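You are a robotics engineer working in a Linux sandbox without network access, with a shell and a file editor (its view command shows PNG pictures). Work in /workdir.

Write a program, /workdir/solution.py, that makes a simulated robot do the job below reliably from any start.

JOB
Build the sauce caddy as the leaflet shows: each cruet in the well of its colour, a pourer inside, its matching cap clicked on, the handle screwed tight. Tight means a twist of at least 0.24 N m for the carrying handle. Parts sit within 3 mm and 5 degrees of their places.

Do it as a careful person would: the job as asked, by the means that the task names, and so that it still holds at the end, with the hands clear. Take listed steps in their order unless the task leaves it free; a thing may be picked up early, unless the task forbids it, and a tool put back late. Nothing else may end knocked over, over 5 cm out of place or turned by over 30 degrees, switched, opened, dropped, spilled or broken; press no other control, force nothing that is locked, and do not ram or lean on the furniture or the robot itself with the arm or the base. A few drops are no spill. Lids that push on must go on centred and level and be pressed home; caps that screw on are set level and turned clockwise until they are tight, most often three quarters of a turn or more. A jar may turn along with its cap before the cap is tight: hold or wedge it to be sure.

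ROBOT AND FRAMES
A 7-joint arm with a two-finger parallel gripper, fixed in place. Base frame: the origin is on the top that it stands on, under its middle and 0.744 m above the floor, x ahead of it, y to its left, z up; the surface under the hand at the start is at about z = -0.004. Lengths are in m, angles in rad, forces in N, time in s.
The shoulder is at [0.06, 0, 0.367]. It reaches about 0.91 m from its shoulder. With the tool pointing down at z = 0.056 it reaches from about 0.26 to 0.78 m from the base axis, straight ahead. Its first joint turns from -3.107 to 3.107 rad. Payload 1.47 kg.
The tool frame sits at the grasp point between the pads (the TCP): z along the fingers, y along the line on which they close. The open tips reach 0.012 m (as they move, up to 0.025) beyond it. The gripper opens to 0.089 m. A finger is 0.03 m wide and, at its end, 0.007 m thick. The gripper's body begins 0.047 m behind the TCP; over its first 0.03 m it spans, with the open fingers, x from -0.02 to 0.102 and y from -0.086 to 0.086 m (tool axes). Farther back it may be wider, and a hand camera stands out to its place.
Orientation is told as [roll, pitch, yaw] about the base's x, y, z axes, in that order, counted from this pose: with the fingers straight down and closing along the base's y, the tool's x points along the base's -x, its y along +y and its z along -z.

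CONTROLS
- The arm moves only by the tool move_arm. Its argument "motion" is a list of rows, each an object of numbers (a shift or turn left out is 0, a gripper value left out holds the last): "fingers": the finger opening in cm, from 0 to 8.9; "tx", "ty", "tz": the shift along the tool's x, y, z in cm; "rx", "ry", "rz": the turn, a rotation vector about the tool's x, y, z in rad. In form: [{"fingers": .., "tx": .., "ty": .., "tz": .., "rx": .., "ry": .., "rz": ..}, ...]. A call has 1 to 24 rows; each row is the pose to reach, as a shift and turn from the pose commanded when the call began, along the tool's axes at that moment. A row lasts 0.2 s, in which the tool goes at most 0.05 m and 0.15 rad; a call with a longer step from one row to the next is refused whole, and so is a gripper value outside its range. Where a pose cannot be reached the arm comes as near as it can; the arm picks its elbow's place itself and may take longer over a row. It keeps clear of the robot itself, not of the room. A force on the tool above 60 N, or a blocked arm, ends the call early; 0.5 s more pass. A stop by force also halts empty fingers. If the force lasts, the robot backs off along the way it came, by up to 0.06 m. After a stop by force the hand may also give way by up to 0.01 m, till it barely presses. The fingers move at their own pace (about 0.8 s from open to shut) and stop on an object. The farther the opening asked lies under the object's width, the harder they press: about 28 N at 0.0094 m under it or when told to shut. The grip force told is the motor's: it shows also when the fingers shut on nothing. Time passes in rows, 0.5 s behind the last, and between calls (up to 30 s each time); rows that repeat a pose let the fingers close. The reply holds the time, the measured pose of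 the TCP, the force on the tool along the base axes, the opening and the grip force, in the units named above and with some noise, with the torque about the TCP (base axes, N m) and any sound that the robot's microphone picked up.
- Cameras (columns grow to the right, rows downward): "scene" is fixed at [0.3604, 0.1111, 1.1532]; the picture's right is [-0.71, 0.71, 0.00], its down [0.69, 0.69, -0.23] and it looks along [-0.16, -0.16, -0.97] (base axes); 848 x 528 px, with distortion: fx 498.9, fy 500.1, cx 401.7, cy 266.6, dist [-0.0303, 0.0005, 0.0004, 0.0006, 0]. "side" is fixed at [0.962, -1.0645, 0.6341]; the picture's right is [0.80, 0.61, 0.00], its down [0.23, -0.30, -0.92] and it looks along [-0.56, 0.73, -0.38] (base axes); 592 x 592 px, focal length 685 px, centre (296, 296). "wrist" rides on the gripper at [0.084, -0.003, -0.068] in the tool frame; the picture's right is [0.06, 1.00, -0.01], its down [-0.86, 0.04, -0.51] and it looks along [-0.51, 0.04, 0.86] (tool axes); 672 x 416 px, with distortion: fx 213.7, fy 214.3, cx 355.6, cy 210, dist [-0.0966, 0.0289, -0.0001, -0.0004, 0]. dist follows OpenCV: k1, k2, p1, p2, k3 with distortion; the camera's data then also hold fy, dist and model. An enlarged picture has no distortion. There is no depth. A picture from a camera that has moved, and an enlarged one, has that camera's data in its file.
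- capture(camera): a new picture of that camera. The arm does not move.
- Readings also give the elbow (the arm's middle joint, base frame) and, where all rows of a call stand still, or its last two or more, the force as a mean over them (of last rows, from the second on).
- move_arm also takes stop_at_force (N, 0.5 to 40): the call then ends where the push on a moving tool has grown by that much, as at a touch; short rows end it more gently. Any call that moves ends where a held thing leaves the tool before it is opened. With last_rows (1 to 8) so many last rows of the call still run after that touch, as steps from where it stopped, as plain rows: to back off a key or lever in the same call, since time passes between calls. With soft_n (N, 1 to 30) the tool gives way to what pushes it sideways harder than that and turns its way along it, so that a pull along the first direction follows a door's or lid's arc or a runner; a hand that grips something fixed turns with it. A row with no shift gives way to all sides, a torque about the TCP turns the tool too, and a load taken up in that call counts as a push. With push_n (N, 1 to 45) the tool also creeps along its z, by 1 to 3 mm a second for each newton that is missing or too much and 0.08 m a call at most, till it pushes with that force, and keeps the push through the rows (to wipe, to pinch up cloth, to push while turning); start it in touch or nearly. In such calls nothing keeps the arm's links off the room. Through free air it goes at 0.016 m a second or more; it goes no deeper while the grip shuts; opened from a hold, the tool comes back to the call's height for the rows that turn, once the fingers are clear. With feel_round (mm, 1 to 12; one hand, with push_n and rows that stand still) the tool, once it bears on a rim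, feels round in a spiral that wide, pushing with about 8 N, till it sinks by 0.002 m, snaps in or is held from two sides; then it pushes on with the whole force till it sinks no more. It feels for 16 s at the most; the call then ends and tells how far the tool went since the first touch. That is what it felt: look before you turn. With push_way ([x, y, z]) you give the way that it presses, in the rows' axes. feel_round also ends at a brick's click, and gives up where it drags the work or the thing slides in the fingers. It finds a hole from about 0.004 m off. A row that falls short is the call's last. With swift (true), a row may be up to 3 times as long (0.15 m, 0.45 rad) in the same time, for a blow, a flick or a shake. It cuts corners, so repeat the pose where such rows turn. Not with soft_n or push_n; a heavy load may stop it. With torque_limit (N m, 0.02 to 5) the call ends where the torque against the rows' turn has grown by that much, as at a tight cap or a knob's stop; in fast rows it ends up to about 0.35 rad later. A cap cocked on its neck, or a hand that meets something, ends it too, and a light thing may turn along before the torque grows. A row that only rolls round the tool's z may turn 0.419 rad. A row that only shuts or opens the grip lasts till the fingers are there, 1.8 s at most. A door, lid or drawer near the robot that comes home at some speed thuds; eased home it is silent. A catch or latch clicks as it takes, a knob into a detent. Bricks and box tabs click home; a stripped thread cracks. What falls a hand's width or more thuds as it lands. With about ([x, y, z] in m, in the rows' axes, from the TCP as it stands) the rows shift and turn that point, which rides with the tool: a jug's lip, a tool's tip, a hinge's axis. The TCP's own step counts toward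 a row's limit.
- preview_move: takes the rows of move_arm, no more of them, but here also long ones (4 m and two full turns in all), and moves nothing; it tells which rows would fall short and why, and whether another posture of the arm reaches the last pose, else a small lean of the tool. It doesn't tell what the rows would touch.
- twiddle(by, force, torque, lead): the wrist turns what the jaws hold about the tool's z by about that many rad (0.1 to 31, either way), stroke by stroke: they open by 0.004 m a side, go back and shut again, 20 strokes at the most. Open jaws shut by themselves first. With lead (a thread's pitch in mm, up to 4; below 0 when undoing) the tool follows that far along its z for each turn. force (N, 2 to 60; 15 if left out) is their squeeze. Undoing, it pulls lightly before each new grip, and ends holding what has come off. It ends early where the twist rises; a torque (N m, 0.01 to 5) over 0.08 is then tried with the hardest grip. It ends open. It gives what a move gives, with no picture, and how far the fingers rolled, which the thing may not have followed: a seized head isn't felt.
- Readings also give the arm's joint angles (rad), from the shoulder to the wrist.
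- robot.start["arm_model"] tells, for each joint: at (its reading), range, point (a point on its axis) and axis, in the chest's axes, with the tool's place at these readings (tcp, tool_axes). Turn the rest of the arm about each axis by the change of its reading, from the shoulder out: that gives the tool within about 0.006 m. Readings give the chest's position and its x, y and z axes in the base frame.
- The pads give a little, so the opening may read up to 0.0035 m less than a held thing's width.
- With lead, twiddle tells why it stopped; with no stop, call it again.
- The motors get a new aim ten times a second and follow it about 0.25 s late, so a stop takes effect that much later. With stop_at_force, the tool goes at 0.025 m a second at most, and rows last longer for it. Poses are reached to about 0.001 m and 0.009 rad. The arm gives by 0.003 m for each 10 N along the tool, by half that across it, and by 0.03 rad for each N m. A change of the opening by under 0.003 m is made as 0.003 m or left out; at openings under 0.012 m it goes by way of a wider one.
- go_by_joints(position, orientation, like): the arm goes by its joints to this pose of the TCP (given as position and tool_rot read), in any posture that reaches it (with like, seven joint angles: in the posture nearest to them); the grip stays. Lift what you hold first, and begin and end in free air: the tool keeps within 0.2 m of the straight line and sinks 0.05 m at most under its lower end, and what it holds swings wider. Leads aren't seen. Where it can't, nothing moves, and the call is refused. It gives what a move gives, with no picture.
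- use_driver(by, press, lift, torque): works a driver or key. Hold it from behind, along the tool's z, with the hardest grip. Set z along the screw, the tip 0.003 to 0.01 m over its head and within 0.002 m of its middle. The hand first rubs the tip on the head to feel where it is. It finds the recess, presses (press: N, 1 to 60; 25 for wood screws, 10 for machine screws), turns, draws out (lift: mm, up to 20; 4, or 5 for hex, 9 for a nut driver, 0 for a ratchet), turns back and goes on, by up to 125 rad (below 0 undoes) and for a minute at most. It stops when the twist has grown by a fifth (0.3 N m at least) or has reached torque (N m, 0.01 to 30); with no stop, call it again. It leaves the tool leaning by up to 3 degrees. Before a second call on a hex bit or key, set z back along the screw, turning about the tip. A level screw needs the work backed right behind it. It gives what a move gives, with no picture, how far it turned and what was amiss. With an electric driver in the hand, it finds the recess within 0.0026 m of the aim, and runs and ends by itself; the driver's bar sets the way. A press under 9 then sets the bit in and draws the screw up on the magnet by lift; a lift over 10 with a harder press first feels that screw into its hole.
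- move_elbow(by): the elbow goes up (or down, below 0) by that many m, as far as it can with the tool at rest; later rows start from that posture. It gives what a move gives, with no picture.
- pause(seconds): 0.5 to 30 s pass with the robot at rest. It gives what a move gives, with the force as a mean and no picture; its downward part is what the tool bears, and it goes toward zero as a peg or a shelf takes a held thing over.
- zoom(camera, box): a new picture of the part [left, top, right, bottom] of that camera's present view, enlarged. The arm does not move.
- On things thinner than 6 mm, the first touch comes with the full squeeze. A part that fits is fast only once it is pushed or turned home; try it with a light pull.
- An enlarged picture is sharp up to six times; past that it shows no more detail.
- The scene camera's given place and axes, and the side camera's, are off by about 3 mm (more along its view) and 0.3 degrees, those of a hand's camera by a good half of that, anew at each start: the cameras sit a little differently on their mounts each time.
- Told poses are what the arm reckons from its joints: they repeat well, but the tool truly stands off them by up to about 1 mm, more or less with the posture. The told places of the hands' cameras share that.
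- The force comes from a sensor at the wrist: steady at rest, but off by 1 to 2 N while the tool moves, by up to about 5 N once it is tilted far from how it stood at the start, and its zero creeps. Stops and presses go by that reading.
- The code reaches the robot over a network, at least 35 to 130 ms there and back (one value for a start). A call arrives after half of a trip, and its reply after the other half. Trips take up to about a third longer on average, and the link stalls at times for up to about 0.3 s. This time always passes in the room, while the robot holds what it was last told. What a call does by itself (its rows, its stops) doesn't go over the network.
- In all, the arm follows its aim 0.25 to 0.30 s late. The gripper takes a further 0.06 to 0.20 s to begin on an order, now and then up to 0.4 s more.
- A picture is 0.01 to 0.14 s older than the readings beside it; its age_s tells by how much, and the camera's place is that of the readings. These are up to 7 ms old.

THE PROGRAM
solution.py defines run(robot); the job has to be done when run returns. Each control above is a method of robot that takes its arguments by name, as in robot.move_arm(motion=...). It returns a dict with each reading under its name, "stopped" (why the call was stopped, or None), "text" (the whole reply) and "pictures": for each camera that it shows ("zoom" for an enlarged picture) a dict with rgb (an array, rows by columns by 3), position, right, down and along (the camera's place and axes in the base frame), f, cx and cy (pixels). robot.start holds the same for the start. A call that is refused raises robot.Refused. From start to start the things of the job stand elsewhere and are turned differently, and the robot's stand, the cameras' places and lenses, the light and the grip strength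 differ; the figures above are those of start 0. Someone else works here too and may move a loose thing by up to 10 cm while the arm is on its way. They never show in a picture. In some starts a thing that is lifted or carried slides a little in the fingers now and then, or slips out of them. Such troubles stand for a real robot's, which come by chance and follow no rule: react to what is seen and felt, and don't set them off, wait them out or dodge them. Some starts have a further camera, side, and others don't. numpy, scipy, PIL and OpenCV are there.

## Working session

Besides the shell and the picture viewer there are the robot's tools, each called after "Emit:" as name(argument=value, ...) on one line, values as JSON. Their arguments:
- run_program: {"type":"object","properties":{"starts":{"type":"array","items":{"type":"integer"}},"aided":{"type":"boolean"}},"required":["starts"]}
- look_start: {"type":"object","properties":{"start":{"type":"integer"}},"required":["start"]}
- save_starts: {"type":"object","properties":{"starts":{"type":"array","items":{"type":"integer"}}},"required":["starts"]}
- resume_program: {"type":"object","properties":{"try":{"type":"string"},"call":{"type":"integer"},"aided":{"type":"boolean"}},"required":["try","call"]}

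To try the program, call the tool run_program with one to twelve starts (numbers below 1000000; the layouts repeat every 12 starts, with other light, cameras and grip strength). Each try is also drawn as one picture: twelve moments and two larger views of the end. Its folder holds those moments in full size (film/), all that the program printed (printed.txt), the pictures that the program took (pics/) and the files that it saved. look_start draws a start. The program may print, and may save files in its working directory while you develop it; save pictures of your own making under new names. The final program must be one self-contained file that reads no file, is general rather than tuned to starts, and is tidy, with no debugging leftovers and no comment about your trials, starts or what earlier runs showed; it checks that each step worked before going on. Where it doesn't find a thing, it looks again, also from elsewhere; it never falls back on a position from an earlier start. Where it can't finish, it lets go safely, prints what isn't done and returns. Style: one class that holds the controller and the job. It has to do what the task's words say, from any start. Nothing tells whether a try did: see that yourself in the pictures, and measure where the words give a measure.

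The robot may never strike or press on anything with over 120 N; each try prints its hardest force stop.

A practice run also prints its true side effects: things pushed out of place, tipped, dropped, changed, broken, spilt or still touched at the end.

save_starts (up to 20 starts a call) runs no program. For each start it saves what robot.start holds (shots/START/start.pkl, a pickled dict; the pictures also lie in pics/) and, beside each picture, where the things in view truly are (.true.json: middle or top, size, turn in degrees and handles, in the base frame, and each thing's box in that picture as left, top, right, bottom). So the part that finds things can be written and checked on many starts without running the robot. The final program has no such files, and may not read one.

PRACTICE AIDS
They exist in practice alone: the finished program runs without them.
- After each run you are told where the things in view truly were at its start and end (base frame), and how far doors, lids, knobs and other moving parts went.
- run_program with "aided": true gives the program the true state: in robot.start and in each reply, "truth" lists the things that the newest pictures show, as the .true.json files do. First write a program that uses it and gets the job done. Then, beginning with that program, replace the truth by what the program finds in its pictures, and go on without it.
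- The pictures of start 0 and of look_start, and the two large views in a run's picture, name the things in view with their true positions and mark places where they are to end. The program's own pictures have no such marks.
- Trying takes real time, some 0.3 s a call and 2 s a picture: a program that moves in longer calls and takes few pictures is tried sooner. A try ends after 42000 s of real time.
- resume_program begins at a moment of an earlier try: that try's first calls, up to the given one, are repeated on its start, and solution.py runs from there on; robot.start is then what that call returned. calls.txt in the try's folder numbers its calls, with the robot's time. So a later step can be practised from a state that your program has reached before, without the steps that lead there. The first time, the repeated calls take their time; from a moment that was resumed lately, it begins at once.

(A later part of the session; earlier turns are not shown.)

Emit:
run_program(starts=[88200,88201,88202,88203,88204,88205,88206,88207,88208,88209])

```text
start 88200: the program ran to its end; ended at 1144 s after 790 calls; force stops 0; side effects: none; picture: runs/031_start88200/film.png
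truly, at the start (base frame, m): round caddy base middle [0.284, 0.102, 0.036], turned -37.0 degrees; steel sleeve middle [0.2, -0.094, 0.01], turned 53.0 degrees; five-ring guard middle [0.554, -0.08, 0.005], turned -34.0 degrees; white cruet middle [0.433, 0.156, 0.037], turned -173.0 degrees; pourer middle [0.457, -0.282, 0.012], turned 0.0 degrees; black cruet middle [0.194, 0.233, 0.037], turned 27.0 degrees; pourer middle [0.339, -0.179, 0.012], turned 40.0 degrees; yellow cruet middle [0.366, -0.124, 0.037], turned -26.0 degrees; pourer middle [0.144, 0.356, 0.012], turned -15.0 degrees; red cruet middle [0.186, 0.404, 0.037], turned 67.0 degrees; pourer middle [0.238, 0.312, 0.012], turned -26.0 degrees; green cruet middle [0.077, 0.302, 0.037], turned 16.0 degrees; pourer middle [0.207, -0.292, 0.012], turned 141.0 degrees; carrying handle middle [0.407, -0.05, 0.014], turned 32.0 degrees; white cruet cap middle [0.416, -0.19, 0.014], turned -23.0 degrees; black cruet cap middle [0.077, 0.4, 0.014], turned -94.0 degrees
truly, at the end (base frame, m): round caddy base middle [0.282, 0.102, 0.036], turned -39.0 degrees; steel sleeve middle [0.282, 0.103, 0.03], turned 13.0 degrees; five-ring guard middle [0.288, 0.1, 0.052], turned -111.0 degrees; white cruet middle [0.322, 0.15, 0.057], turned -91.0 degrees; pourer middle [0.322, 0.15, 0.103], turned -2.0 degrees; black cruet middle [0.248, 0.155, 0.057], turned 42.0 degrees; pourer middle [0.28, 0.039, 0.103], turned -64.0 degrees; yellow cruet middle [0.222, 0.086, 0.057], turned -122.0 degrees; red cruet middle [0.28, 0.04, 0.057], turned 149.0 degrees; green cruet middle [0.341, 0.08, 0.057], turned -31.0 degrees; pourer middle [0.248, 0.154, 0.103], turned -159.0 degrees; carrying handle middle [0.282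, 0.102, 0.11], turned 9.0 degrees; white cruet cap middle [0.322, 0.15, 0.107], turned -17.0 degrees; black cruet cap middle [0.248, 0.155, 0.107], turned 14.0 degrees; yellow cruet cap middle [0.222, 0.086, 0.107], turned -137.0 degrees; red cruet cap middle [0.28, 0.04, 0.107], turned 167.0 degrees
The caddy is built.

start 88201: the program ran to its end; ended at 1139 s after 778 calls; force stops 0; side effects: none; picture: runs/031_start88201/film.png
truly, at the start (base frame, m): round caddy base middle [0.363, 0.091, 0.032], turned -50.0 degrees; steel sleeve middle [0.495, -0.138, 0.007], turned -134.0 degrees; five-ring guard middle [0.621, -0.059, 0.001], turned -60.0 degrees; white cruet middle [0.321, 0.263, 0.034], turned 177.0 degrees; pourer middle [0.56, 0.109, 0.008], turned -112.0 degrees; black cruet middle [0.245, 0.322, 0.034], turned -141.0 degrees; pourer middle [0.389, -0.217, 0.008], turned 71.0 degrees; yellow cruet middle [0.041, 0.329, 0.034], turned -116.0 degrees; pourer middle [0.162, 0.481, 0.008], turned 76.0 degrees; red cruet middle [0.248, -0.118, 0.034], turned 139.0 degrees; pourer middle [0.128, 0.388, 0.008], turned 47.0 degrees; green cruet middle [0.234, 0.189, 0.034], turned -74.0 degrees; pourer middle [0.385, 0.261, 0.008], turned -135.0 degrees; carrying handle middle [0.523, -0.346, 0.01], turned 122.0 degrees; white cruet cap middle [0.456, 0.208, 0.01], turned 5.0 degrees; black cruet cap middle [0.32, -0.1, 0.01], turned -34.0 degrees
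truly, at the end (base frame, m): round caddy base middle [0.363, 0.091, 0.032], turned -50.0 degrees; steel sleeve middle [0.363, 0.092, 0.026], turned -133.0 degrees; five-ring guard middle [0.368, 0.096, 0.049], turned -50.0 degrees; white cruet middle [0.412, 0.132, 0.053], turned 170.0 degrees; pourer middle [0.347, 0.029, 0.099], turned -84.0 degrees; black cruet middle [0.341, 0.15, 0.053], turned -44.0 degrees; pourer middle [0.301, 0.087, 0.099], turned -71.0 degrees; yellow cruet middle [0.301, 0.087, 0.053], turned 27.0 degrees; pourer middle [0.412, 0.133, 0.099], turned 130.0 degrees; red cruet middle [0.347, 0.029, 0.053], turned 26.0 degrees; pourer middle [0.341, 0.149, 0.099], turned -176.0 degrees; green cruet middle [0.417, 0.057, 0.053], turned 154.0 degrees; pourer middle [0.417, 0.058, 0.099], turned 31.0 degrees; carrying handle middle [0.363, 0.091, 0.106], turned 3.0 degrees; white cruet cap middle [0.412, 0.132, 0.103], turned -37.0 degrees; black cruet cap middle [0.341, 0.15, 0.103], turned -44.0 degrees
Trying again: the cap slipped out of the fingers.
The caddy is built.

start 88202: the program ran to its end; ended at 1065 s after 712 calls; force stops 0; side effects: none; picture: runs/031_start88202/film.png
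truly, at the start (base frame, m): round caddy base middle [0.311, -0.114, 0.036], turned -99.0 degrees; steel sleeve middle [0.435, -0.227, 0.012], turned -29.0 degrees; five-ring guard middle [0.472, -0.394, 0.007], turned -62.0 degrees; white cruet middle [0.328, 0.039, 0.037], turned -116.0 degrees; pourer middle [0.135, -0.48, 0.013], turned -58.0 degrees; black cruet middle [0.399, 0.235, 0.037], turned 7.0 degrees; pourer middle [0.349, 0.101, 0.013], turned -21.0 degrees; yellow cruet middle [0.425, 0.03, 0.037], turned 143.0 degrees; pourer middle [0.236, -0.453, 0.013], turned 144.0 degrees; red cruet middle [0.417, 0.094, 0.037], turned -34.0 degrees; pourer middle [0.195, -0.26, 0.013], turned -170.0 degrees; green cruet middle [0.227, 0.01, 0.037], turned -36.0 degrees; pourer middle [0.25, 0.196, 0.013], turned 74.0 degrees; carrying handle middle [0.251, -0.396, 0.015], turned -30.0 degrees; white cruet cap middle [0.008, -0.341, 0.015], turned -89.0 degrees; black cruet cap middle [0.111, -0.247, 0.015], turned 134.0 degrees
truly, at the end (base frame, m): round caddy base middle [0.312, -0.113, 0.036], turned -99.0 degrees; steel sleeve middle [0.311, -0.113, 0.03], turned 71.0 degrees; five-ring guard middle [0.312, -0.119, 0.05], turned -172.0 degrees; white cruet middle [0.369, -0.122, 0.054], turned 172.0 degrees; pourer middle [0.369, -0.122, 0.096], turned -89.0 degrees; black cruet middle [0.338, -0.062, 0.054], turned -58.0 degrees; yellow cruet middle [0.272, -0.073, 0.054], turned -180.0 degrees; pourer middle [0.338, -0.062, 0.096], turned -96.0 degrees; red cruet middle [0.261, -0.14, 0.054], turned -162.0 degrees; pourer middle [0.321, -0.17, 0.096], turned 152.0 degrees; green cruet middle [0.321, -0.17, 0.054], turned -123.0 degrees;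 pourer middle [0.271, -0.073, 0.096], turned 108.0 degrees; carrying handle middle [0.312, -0.113, 0.103], turned 90.0 degrees; white cruet cap middle [0.369, -0.122, 0.1], turned -107.0 degrees; black cruet cap middle [0.338, -0.062, 0.1], turned -83.0 degrees; yellow cruet cap middle [0.272, -0.073, 0.1], turned -13.0 degrees
The caddy is built.

start 88203: the program ran to its end; ended at 1019 s after 704 calls; force stops 0; side effects: none; picture: runs/031_start88203/film.png
truly, at the start (base frame, m): round caddy base middle [0.279, -0.288, 0.039], turned -84.0 degrees; steel sleeve middle [0.37, -0.455, 0.013], turned 180.0 degrees; five-ring guard middle [0.325, -0.576, 0.008], turned -18.0 degrees; white cruet middle [0.277, 0.015, 0.04], turned -112.0 degrees; pourer middle [0.097, -0.485, 0.015], turned -22.0 degrees; black cruet middle [0.223, -0.105, 0.04], turned -93.0 degrees; pourer middle [0.149, -0.682, 0.015], turned 55.0 degrees; yellow cruet middle [0.397, -0.189, 0.04], turned -25.0 degrees; pourer middle [0.144, -0.377, 0.015], turned -78.0 degrees; red cruet middle [0.153, -0.166, 0.04], turned 153.0 degrees; pourer middle [0.299, -0.069, 0.015], turned -109.0 degrees; green cruet middle [0.443, -0.07, 0.04], turned 15.0 degrees; pourer middle [0.116, -0.255, 0.015], turned 156.0 degrees; carrying handle middle [0.405, -0.358, 0.016], turned -114.0 degrees; white cruet cap middle [0.297, 0.123, 0.017], turned 179.0 degrees; black cruet cap middle [0.141, -0.564, 0.017], turned 141.0 degrees
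truly, at the end (base frame, m): round caddy base middle [0.28, -0.288, 0.039], turned -84.0 degrees; steel sleeve middle [0.28, -0.288, 0.032], turned -91.0 degrees; five-ring guard middle [0.283, -0.293, 0.055], turned -156.0 degrees; white cruet middle [0.342, -0.282, 0.059], turned 173.0 degrees; pourer middle [0.292, -0.226, 0.105], turned 36.0 degrees; black cruet middle [0.292, -0.226, 0.059], turned -9.0 degrees; pourer middle [0.342, -0.282, 0.105], turned -14.0 degrees; yellow cruet middle [0.227, -0.257, 0.059], turned 118.0 degrees; pourer middle [0.305, -0.345, 0.105], turned -57.0 degrees; red cruet middle [0.234, -0.329, 0.059], turned 74.0 degrees; pourer middle [0.227, -0.257, 0.105], turned 84.0 degrees; green cruet middle [0.305, -0.345, 0.059], turned -167.0 degrees; pourer middle [0.234, -0.329, 0.105], turned 105.0 degrees; carrying handle middle [0.28, -0.288, 0.111], turned 106.0 degrees; white cruet cap middle [0.342, -0.282, 0.109], turned 106.0 degrees; black cruet cap middle [0.292, -0.226, 0.109], turned 83.0 degrees
The caddy is built.

start 88204: the program ran to its end; ended at 980 s after 679 calls; force stops 0; side effects: none; picture: runs/031_start88204/film.png
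truly, at the start (base frame, m): round caddy base middle [0.302, -0.292, 0.03], turned -99.0 degrees; steel sleeve middle [0.089, -0.513, 0.005], turned -5.0 degrees; five-ring guard middle [0.397, -0.591, 0.0], turned 6.0 degrees; white cruet middle [0.251, -0.433, 0.031], turned 65.0 degrees; pourer middle [0.207, -0.558, 0.006], turned -147.0 degrees; black cruet middle [0.275, -0.018, 0.031], turned 98.0 degrees; pourer middle [0.155, -0.204, 0.006], turned 141.0 degrees; yellow cruet middle [0.339, 0.081, 0.031], turned -119.0 degrees; pourer middle [0.413, 0.066, 0.006], turned -86.0 degrees; red cruet middle [0.349, -0.131, 0.031], turned 174.0 degrees; pourer middle [0.371, -0.475, 0.006], turned -15.0 degrees; green cruet middle [0.184, -0.056, 0.031], turned -116.0 degrees; pourer middle [0.144, -0.452, 0.006], turned 26.0 degrees; carrying handle middle [-0.029, -0.569, 0.008], turned 156.0 degrees; white cruet cap middle [0.107, -0.366, 0.008], turned -113.0 degrees; black cruet cap middle [0.423, -0.064, 0.008], turned -51.0 degrees
truly, at the end (base frame, m): round caddy base middle [0.303, -0.292, 0.03], turned -99.0 degrees; steel sleeve middle [0.302, -0.292, 0.023], turned 39.0 degrees; five-ring guard middle [0.309, -0.294, 0.045], turned -100.0 degrees; white cruet middle [0.363, -0.302, 0.049], turned -17.0 degrees; pourer middle [0.331, -0.239, 0.093], turned -28.0 degrees; black cruet middle [0.331, -0.24, 0.049], turned 138.0 degrees; pourer middle [0.312, -0.352, 0.093], turned 159.0 degrees; yellow cruet middle [0.261, -0.249, 0.049], turned -102.0 degrees; pourer middle [0.363, -0.302, 0.093], turned -28.0 degrees; red cruet middle [0.249, -0.32, 0.049], turned 131.0 degrees; pourer middle [0.249, -0.321, 0.093], turned -101.0 degrees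; green cruet middle [0.312, -0.353, 0.049], turned -175.0 degrees; pourer middle [0.261, -0.248, 0.093], turned -91.0 degrees; carrying handle middle [0.303, -0.292, 0.1], turned 61.0 degrees; white cruet cap middle [0.363, -0.302, 0.098], turned 165.0 degrees; black cruet cap middle [0.331, -0.24, 0.098], turned -83.0 degrees
The caddy is built.

start 88205: the program ran to its end; ended at 1148 s after 744 calls; force stops 0; side effects: none; picture: runs/031_start88205/film.png
truly, at the start (base frame, m): round caddy base middle [0.29, -0.291, 0.027], turned -87.0 degrees; steel sleeve middle [0.153, -0.375, 0.004], turned 67.0 degrees; five-ring guard middle [0.321, -0.539, -0.001], turned -124.0 degrees; white cruet middle [0.155, -0.292, 0.028], turned -148.0 degrees; pourer middle [0.186, -0.508, 0.005], turned -75.0 degrees; black cruet middle [0.363, 0.145, 0.028], turned 145.0 degrees; pourer middle [0.375, 0.006, 0.005], turned 158.0 degrees; yellow cruet middle [0.426, -0.031, 0.028], turned -126.0 degrees; pourer middle [0.526, 0.124, 0.005], turned -167.0 degrees; red cruet middle [0.378, -0.147, 0.028], turned -89.0 degrees; pourer middle [0.044, -0.472, 0.005], turned 178.0 degrees; green cruet middle [0.516, -0.015, 0.028], turned 5.0 degrees; pourer middle [0.124, -0.514, 0.005], turned -95.0 degrees; carrying handle middle [0.248, -0.417, 0.006], turned 178.0 degrees; white cruet cap middle [0.054, -0.163, 0.007], turned 28.0 degrees; black cruet cap middle [0.427, -0.31, 0.007], turned 23.0 degrees
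truly, at the end (base frame, m): round caddy base middle [0.291, -0.291, 0.027], turned -87.0 degrees; steel sleeve middle [0.29, -0.292, 0.021], turned 123.0 degrees; five-ring guard middle [0.292, -0.287, 0.041], turned -15.0 degrees; white cruet middle [0.345, -0.289, 0.045], turned -132.0 degrees; pourer middle [0.311, -0.344, 0.086], turned -135.0 degrees; black cruet middle [0.305, -0.239, 0.045], turned 83.0 degrees; pourer middle [0.305, -0.238, 0.086], turned 73.0 degrees; yellow cruet middle [0.244, -0.261, 0.045], turned 158.0 degrees; red cruet middle [0.248, -0.326, 0.045], turned 38.0 degrees; pourer middle [0.245, -0.261, 0.086], turned -180.0 degrees; green cruet middle [0.311, -0.344, 0.045], turned -167.0 degrees; pourer middle [0.248, -0.326, 0.086], turned 48.0 degrees; carrying handle middle [0.291, -0.291, 0.092], turned -70.0 degrees; white cruet cap middle [0.345, -0.289, 0.089], turned -26.0 degrees; black cruet cap middle [0.305, -0.239, 0.089], turned -173.0 degrees; yellow cruet cap middle [0.244, -0.261, 0.089], turned -76.0 degrees
Trying again: the cruet is not where it was.
The caddy is built.

start 88206: the program ran to its end; ended at 1080 s after 729 calls; force stops 0; side effects: none; picture: runs/031_start88206/film.png
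truly, at the start (base frame, m): round caddy base middle [0.305, -0.252, 0.03], turned -104.0 degrees; steel sleeve middle [0.39, -0.388, 0.006], turned -179.0 degrees; five-ring guard middle [0.391, -0.528, 0.001], turned 27.0 degrees; white cruet middle [0.32, -0.074, 0.032], turned -45.0 degrees; pourer middle [0.138, -0.23, 0.007], turned -56.0 degrees; black cruet middle [0.404, 0.182, 0.032], turned 98.0 degrees; pourer middle [0.459, -0.279, 0.007], turned -100.0 degrees; yellow cruet middle [0.321, -0.005, 0.032], turned 96.0 degrees; pourer middle [0.234, 0.126, 0.007], turned 84.0 degrees; red cruet middle [0.426, -0.192, 0.032], turned -161.0 degrees; pourer middle [0.086, -0.466, 0.007], turned 122.0 degrees; green cruet middle [0.391, 0.009, 0.032], turned -80.0 degrees; pourer middle [0.328, -0.389, 0.007], turned 110.0 degrees; carrying handle middle [0.039, -0.583, 0.009], turned 105.0 degrees; white cruet cap middle [0.454, -0.021, 0.009], turned 98.0 degrees; black cruet cap middle [0.433, -0.406, 0.009], turned -65.0 degrees
truly, at the end (base frame, m): round caddy base middle [0.309, -0.253, 0.03], turned -104.0 degrees; steel sleeve middle [0.309, -0.254, 0.024], turned -26.0 degrees; five-ring guard middle [0.313, -0.249, 0.046], turned -33.0 degrees; white cruet middle [0.368, -0.269, 0.05], turned 23.0 degrees; pourer middle [0.272, -0.208, 0.094], turned 111.0 degrees; black cruet middle [0.342, -0.203, 0.05], turned -147.0 degrees; pourer middle [0.254, -0.276, 0.094], turned -131.0 degrees; yellow cruet middle [0.272, -0.208, 0.05], turned 130.0 degrees; pourer middle [0.368, -0.269, 0.094], turned 102.0 degrees; red cruet middle [0.254, -0.276, 0.05], turned 180.0 degrees; pourer middle [0.342, -0.204, 0.094], turned -151.0 degrees;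 green cruet middle [0.314, -0.314, 0.05], turned 175.0 degrees; pourer middle [0.313, -0.314, 0.094], turned 136.0 degrees; carrying handle middle [0.309, -0.253, 0.1], turned 24.0 degrees; white cruet cap middle [0.368, -0.269, 0.098], turned 134.0 degrees; black cruet cap middle [0.342, -0.203, 0.098], turned -19.0 degrees
Trying again: the cruet is not where it was.
The caddy is built.

start 88207: the program ran to its end; ended at 1230 s after 780 calls; force stops 0; side effects: none; picture: runs/031_start88207/film.png
truly, at the start (base frame, m): round caddy base middle [0.296, -0.285, 0.034], turned -104.0 degrees; steel sleeve middle [0.419, -0.133, 0.01], turned 139.0 degrees; five-ring guard middle [0.39, -0.565, 0.005], turned -89.0 degrees; white cruet middle [0.423, -0.351, 0.035], turned 112.0 degrees; pourer middle [0.21, -0.488, 0.011], turned -75.0 degrees; black cruet middle [0.102, -0.235, 0.035], turned -6.0 degrees; pourer middle [0.168, -0.305, 0.011], turned -140.0 degrees; yellow cruet middle [0.367, 0.143, 0.035], turned -112.0 degrees; pourer middle [0.252, -0.165, 0.011], turned -12.0 degrees; red cruet middle [0.4, 0.017, 0.035], turned -118.0 degrees; pourer middle [0.277, -0.111, 0.011], turned -25.0 degrees; green cruet middle [0.203, -0.037, 0.035], turned -51.0 degrees; pourer middle [0.13, -0.484, 0.011], turned -57.0 degrees; carrying handle middle [0.052, -0.433, 0.013], turned 172.0 degrees; white cruet cap middle [0.134, -0.587, 0.013], turned 4.0 degrees; black cruet cap middle [0.255, -0.529, 0.013], turned 105.0 degrees
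truly, at the end (base frame, m): round caddy base middle [0.297, -0.285, 0.034], turned -105.0 degrees; steel sleeve middle [0.296, -0.285, 0.028], turned -116.0 degrees; five-ring guard middle [0.302, -0.287, 0.049], turned -105.0 degrees; white cruet middle [0.354, -0.301, 0.053], turned 154.0 degrees; pourer middle [0.329, -0.237, 0.096], turned 47.0 degrees; black cruet middle [0.328, -0.237, 0.053], turned 92.0 degrees; pourer middle [0.243, -0.307, 0.096], turned -97.0 degrees; yellow cruet middle [0.26, -0.241, 0.053], turned -118.0 degrees; pourer middle [0.301, -0.344, 0.096], turned -164.0 degrees; red cruet middle [0.242, -0.307, 0.053], turned 103.0 degrees; pourer middle [0.26, -0.241, 0.096], turned 81.0 degrees; green cruet middle [0.301, -0.344, 0.053], turned -110.0 degrees; pourer middle [0.354, -0.301, 0.096], turned 46.0 degrees; carrying handle middle [0.297, -0.285, 0.102], turned 20.0 degrees; white cruet cap middle [0.354, -0.301, 0.1], turned 50.0 degrees; black cruet cap middle [0.328, -0.237, 0.1], turned 13.0 degrees
Trying again: the cruet is not where it was.
The caddy is built.

start 88208: the program ran to its end; ended at 1096 s after 724 calls; force stops 0; side effects: none; picture: runs/031_start88208/film.png
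truly, at the start (base frame, m): round caddy base middle [0.261, -0.309, 0.025], turned 111.0 degrees; steel sleeve middle [0.502, -0.052, 0.002], turned 81.0 degrees; five-ring guard middle [0.376, -0.554, -0.002], turned -99.0 degrees; white cruet middle [0.404, -0.115, 0.026], turned -167.0 degrees; pourer middle [0.045, -0.588, 0.004], turned 43.0 degrees; black cruet middle [0.347, -0.117, 0.026], turned 119.0 degrees; pourer middle [0.234, -0.599, 0.004], turned -43.0 degrees; yellow cruet middle [0.242, -0.064, 0.026], turned -107.0 degrees; pourer middle [0.27, 0.015, 0.004], turned 81.0 degrees; red cruet middle [0.082, -0.2, 0.026], turned 26.0 degrees; pourer middle [0.376, 0.033, 0.004], turned 33.0 degrees; green cruet middle [0.342, -0.03, 0.026], turned -49.0 degrees; pourer middle [0.096, -0.262, 0.004], turned -128.0 degrees; carrying handle middle [0.017, -0.485, 0.005], turned -42.0 degrees; white cruet cap middle [0.076, -0.383, 0.006], turned -147.0 degrees; black cruet cap middle [0.116, -0.641, 0.006], turned -7.0 degrees
truly, at the end (base frame, m): round caddy base middle [0.261, -0.309, 0.025], turned 110.0 degrees; steel sleeve middle [0.261, -0.309, 0.019], turned 59.0 degrees; five-ring guard middle [0.266, -0.311, 0.039], turned -106.0 degrees; white cruet middle [0.209, -0.329, 0.043], turned 70.0 degrees; pourer middle [0.262, -0.363, 0.083], turned -73.0 degrees; black cruet middle [0.262, -0.363, 0.043], turned 148.0 degrees; pourer middle [0.291, -0.262, 0.083], turned 137.0 degrees; yellow cruet middle [0.313, -0.325, 0.043], turned -167.0 degrees; red cruet middle [0.291, -0.263, 0.043], turned 138.0 degrees; green cruet middle [0.227, -0.267, 0.043], turned -92.0 degrees; pourer middle [0.228, -0.267, 0.083], turned -67.0 degrees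; carrying handle middle [0.261, -0.309, 0.089], turned 30.0 degrees; white cruet cap middle [0.209, -0.329, 0.087], turned -123.0 degrees; black cruet cap middle [0.262, -0.363, 0.087], turned 140.0 degrees; yellow cruet cap middle [0.313, -0.325, 0.087], turned -141.0 degrees; red cruet cap middle [0.291, -0.263, 0.087], turned 44.0 degrees
The caddy is built.

start 88209: the program ran to its end; ended at 1086 s after 724 calls; force stops 0; side effects: none; picture: runs/031_start88209/film.png
truly, at the start (base frame, m): round caddy base middle [0.31, 0.123, 0.038], turned -32.0 degrees; steel sleeve middle [0.158, 0.064, 0.012], turned 101.0 degrees; five-ring guard middle [0.534, -0.042, 0.007], turned -32.0 degrees; white cruet middle [0.27, 0.349, 0.039], turned -29.0 degrees; pourer middle [0.497, -0.255, 0.014], turned 154.0 degrees; black cruet middle [0.178, 0.16, 0.039], turned 105.0 degrees; pourer middle [-0.044, 0.376, 0.014], turned -70.0 degrees; yellow cruet middle [0.17, 0.38, 0.039], turned -46.0 degrees; pourer middle [0.4, -0.171, 0.014], turned -14.0 degrees; red cruet middle [0.214, -0.171, 0.039], turned 69.0 degrees; pourer middle [0.161, 0.433, 0.014], turned 152.0 degrees; green cruet middle [0.157, 0.266, 0.039], turned -118.0 degrees; pourer middle [0.437, 0.204, 0.014], turned -41.0 degrees; carrying handle middle [0.23, -0.055, 0.016], turned -31.0 degrees; white cruet cap middle [0.493, -0.172, 0.016], turned -72.0 degrees; black cruet cap middle [0.211, 0.232, 0.016], turned -75.0 degrees
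truly, at the end (base frame, m): round caddy base middle [0.31, 0.124, 0.038], turned -32.0 degrees; steel sleeve middle [0.31, 0.124, 0.031], turned 86.0 degrees; five-ring guard middle [0.314, 0.129, 0.054], turned -32.0 degrees; white cruet middle [0.342, 0.175, 0.058], turned -56.0 degrees; pourer middle [0.271, 0.172, 0.103], turned -177.0 degrees; black cruet middle [0.271, 0.172, 0.058], turned -156.0 degrees; yellow cruet middle [0.253, 0.101, 0.058], turned 63.0 degrees; pourer middle [0.315, 0.063, 0.103], turned -100.0 degrees; red cruet middle [0.316, 0.063, 0.058], turned -126.0 degrees; green cruet middle [0.371, 0.109, 0.058], turned -114.0 degrees; pourer middle [0.371, 0.109, 0.103], turned 24.0 degrees; carrying handle middle [0.31, 0.124, 0.11], turned -165.0 degrees; white cruet cap middle [0.342, 0.175, 0.107], turned -53.0 degrees; black cruet cap middle [0.271, 0.172, 0.107], turned -84.0 degrees; yellow cruet cap middle [0.253, 0.101, 0.107], turned -99.0 degrees; red cruet cap middle [0.316, 0.063, 0.107], turned -66.0 degrees
The caddy is built.
```

```bash
cd /workdir && cp solution.py dev/final_031.py && ls runs/031_start88200 runs/031_start88200/film; ls runs/031_start88200/pics | tail -6; tail -5 runs/031_start88200/calls.txt | cut -c1-400; cat dev/ov.sh
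```

```text
runs/031_start88200:
calls.txt
film
film.png
pics
printed.txt
solution.py

runs/031_start88200/film:
00_0s.png
01_50s.png
02_85s.png
03_141s.png
04_197s.png
05_280s.png
06_388s.png
07_535s.png
08_738s.png
09_863s.png
10_1011s.png
11_1144s.png
813_zoom.json
813_zoom.png
842_zoom.json
842_zoom.png
843_zoom.json
843_zoom.png
786 1140.6 s move_arm
787 1141.8 s move_arm
788 1141.9 s zoom
789 1142.6 s zoom
790 1143.7 s move_arm
#!/bin/bash
# ov.sh RUN [from to]: outline
awk -v a=${2:-0} -v b=${3:-99999} '{n=substr($2,2)+0; if(n>=a&&n<=b)print}' /workdir/runs/${1/_/_start}/log.txt | awk '/> inspect/{q=1} /< inspect/{q=0} !(q&&/POSE/)' | grep "PRINT\|sightings\|> search\|> install\|> pick\|> set_down\|POSE\|< inspect\|END\|CRASH\|> nudge" | sed 's/^ *[0-9.]* //; s/  */ /g; s/, / /g' | cut -c1-${4:-150}
```

View /workdir/runs/031_start88201/film.png

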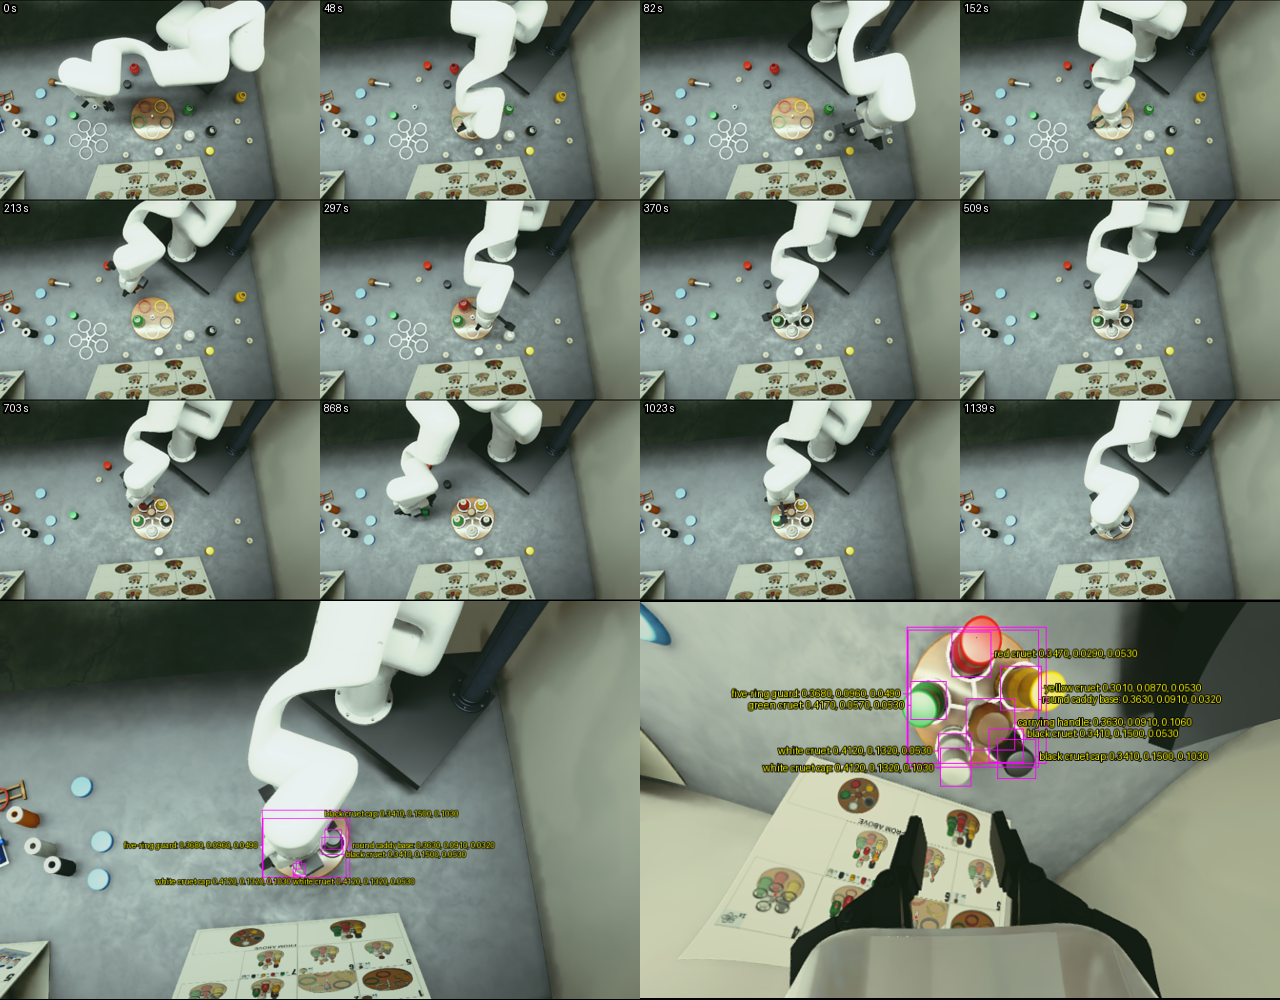

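```bash
cd /workdir && cat > dev/ends.py <<'P'
import sys,glob,cv2,numpy as np
ims=[]
for d in sorted(glob.glob(f'runs/{sys.argv[1]}_*')):
    f=cv2.imread(d+'/film.png'); a=cv2.resize(f[f.shape[0]-398:,640:],(640,398))
    z=sorted(glob.glob(d+'/pics/*_zoom.png'),key=lambda p:int(p.split('/')[-1].split('_')[0]))[-2]
    b=cv2.resize(cv2.imread(z),(640,398))
    cv2.putText(b,d.split('start')[1],(8,30),0,1,(0,0,255),2); ims.append(b)
while len(ims)%3: ims.append(ims[0]*0)
cv2.imwrite('/tmp/ends.png',np.vstack([np.hstack(ims[k:k+3]) for k in range(0,len(ims),3)]))
P
python3 dev/ends.py 031
```

```text
(no output)
```

View /tmp/ends.png

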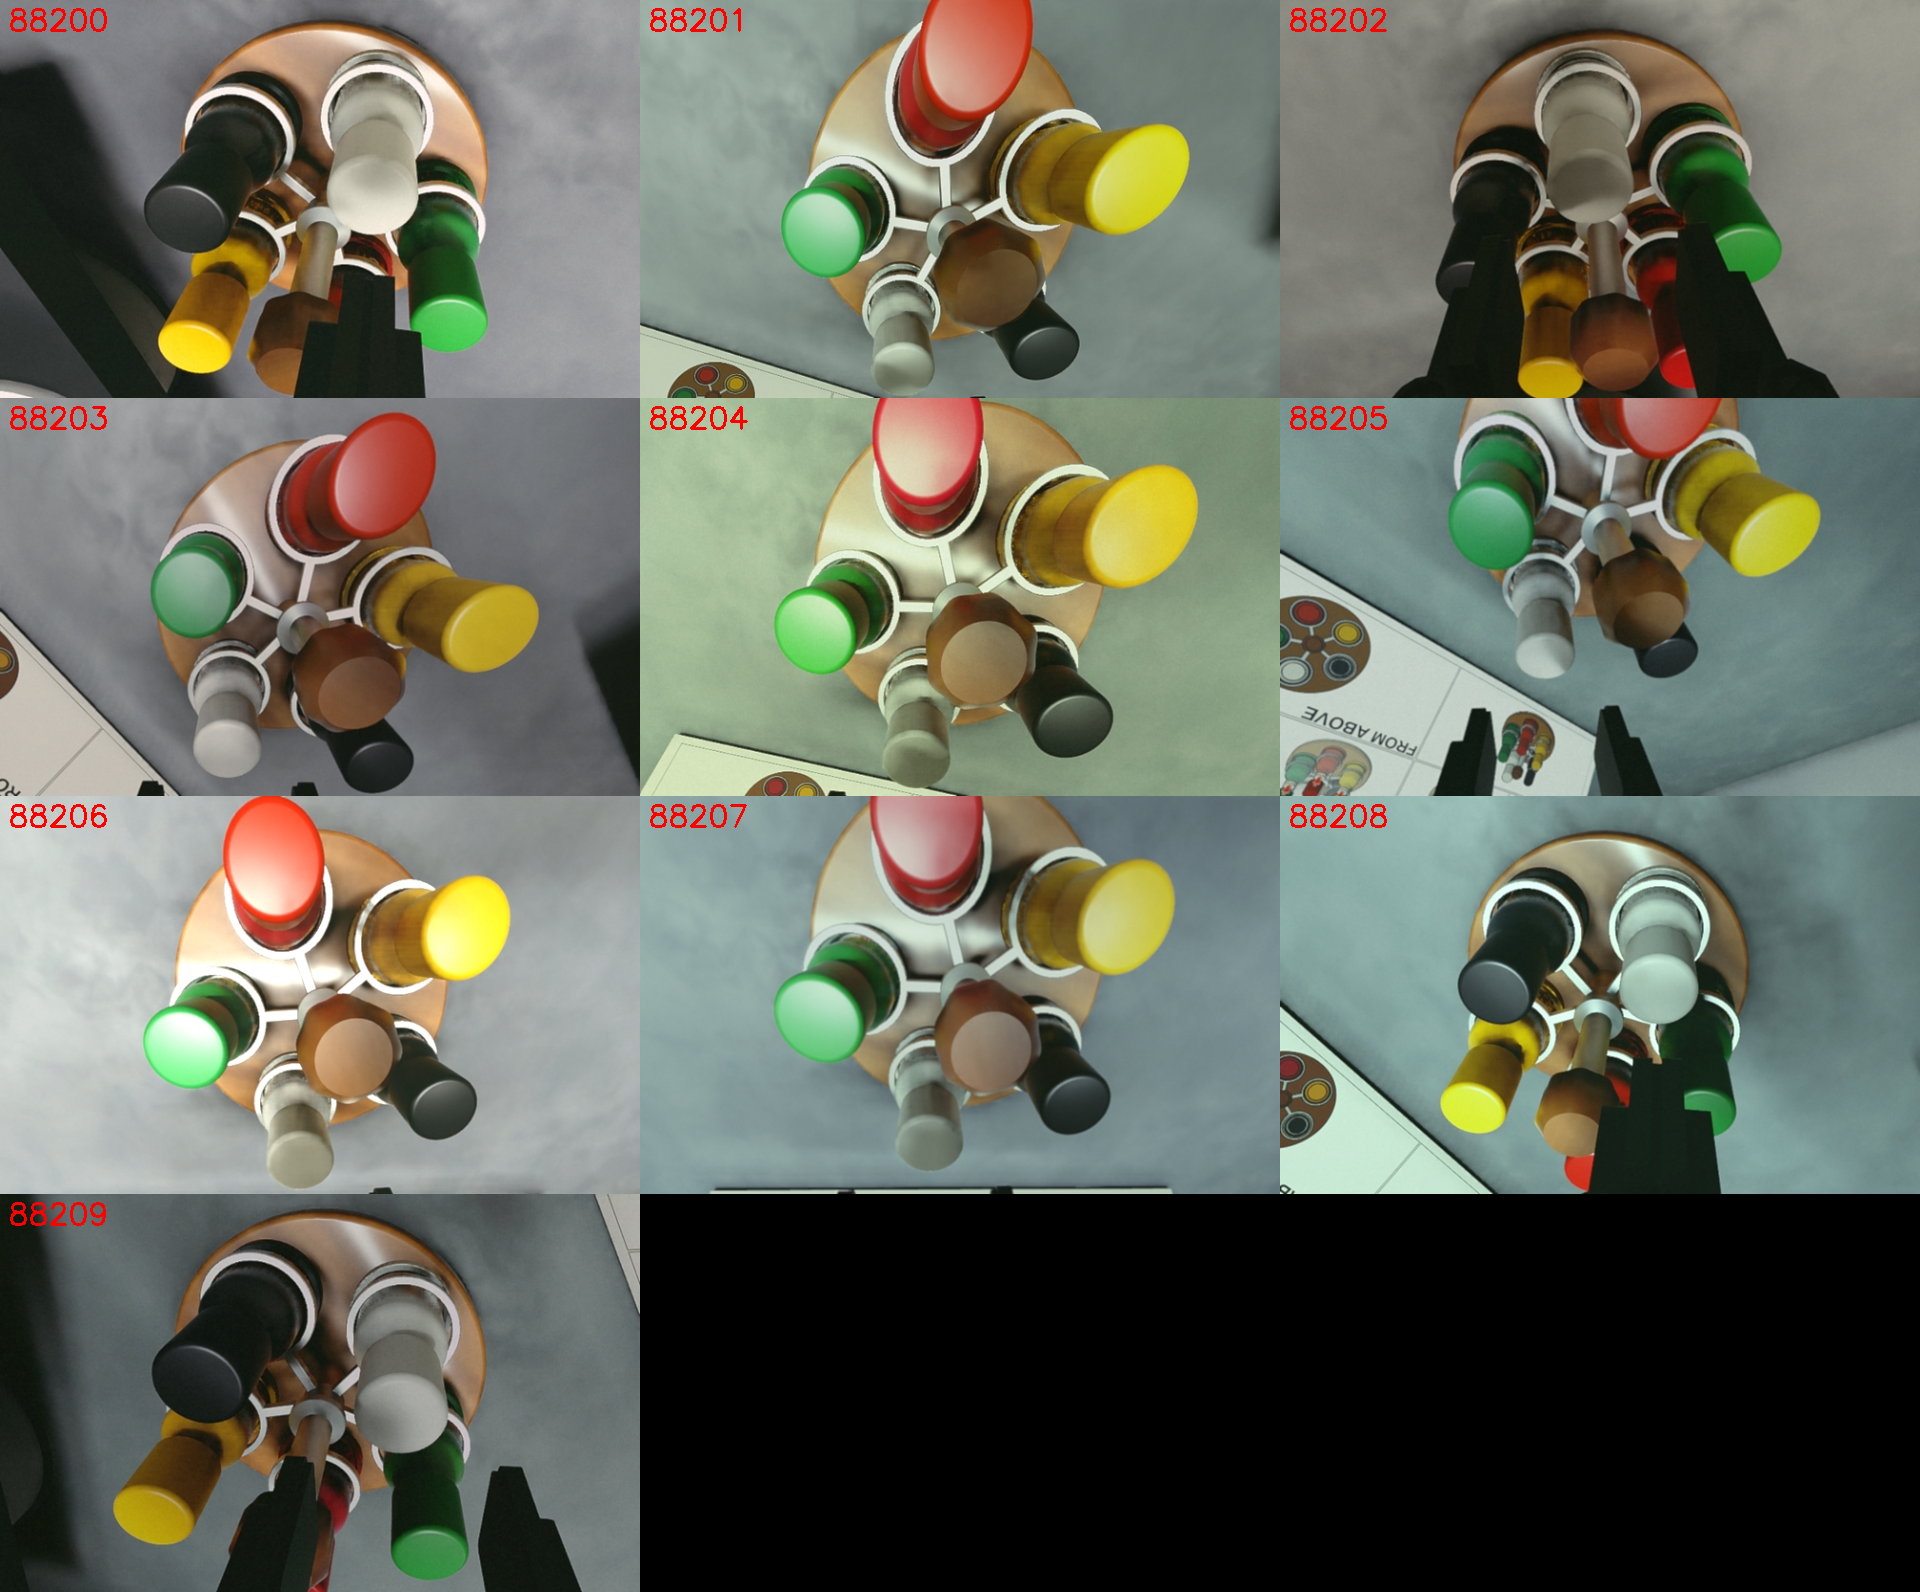

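```bash
cd /workdir; ls shots | wc -l
```

```text
48
```

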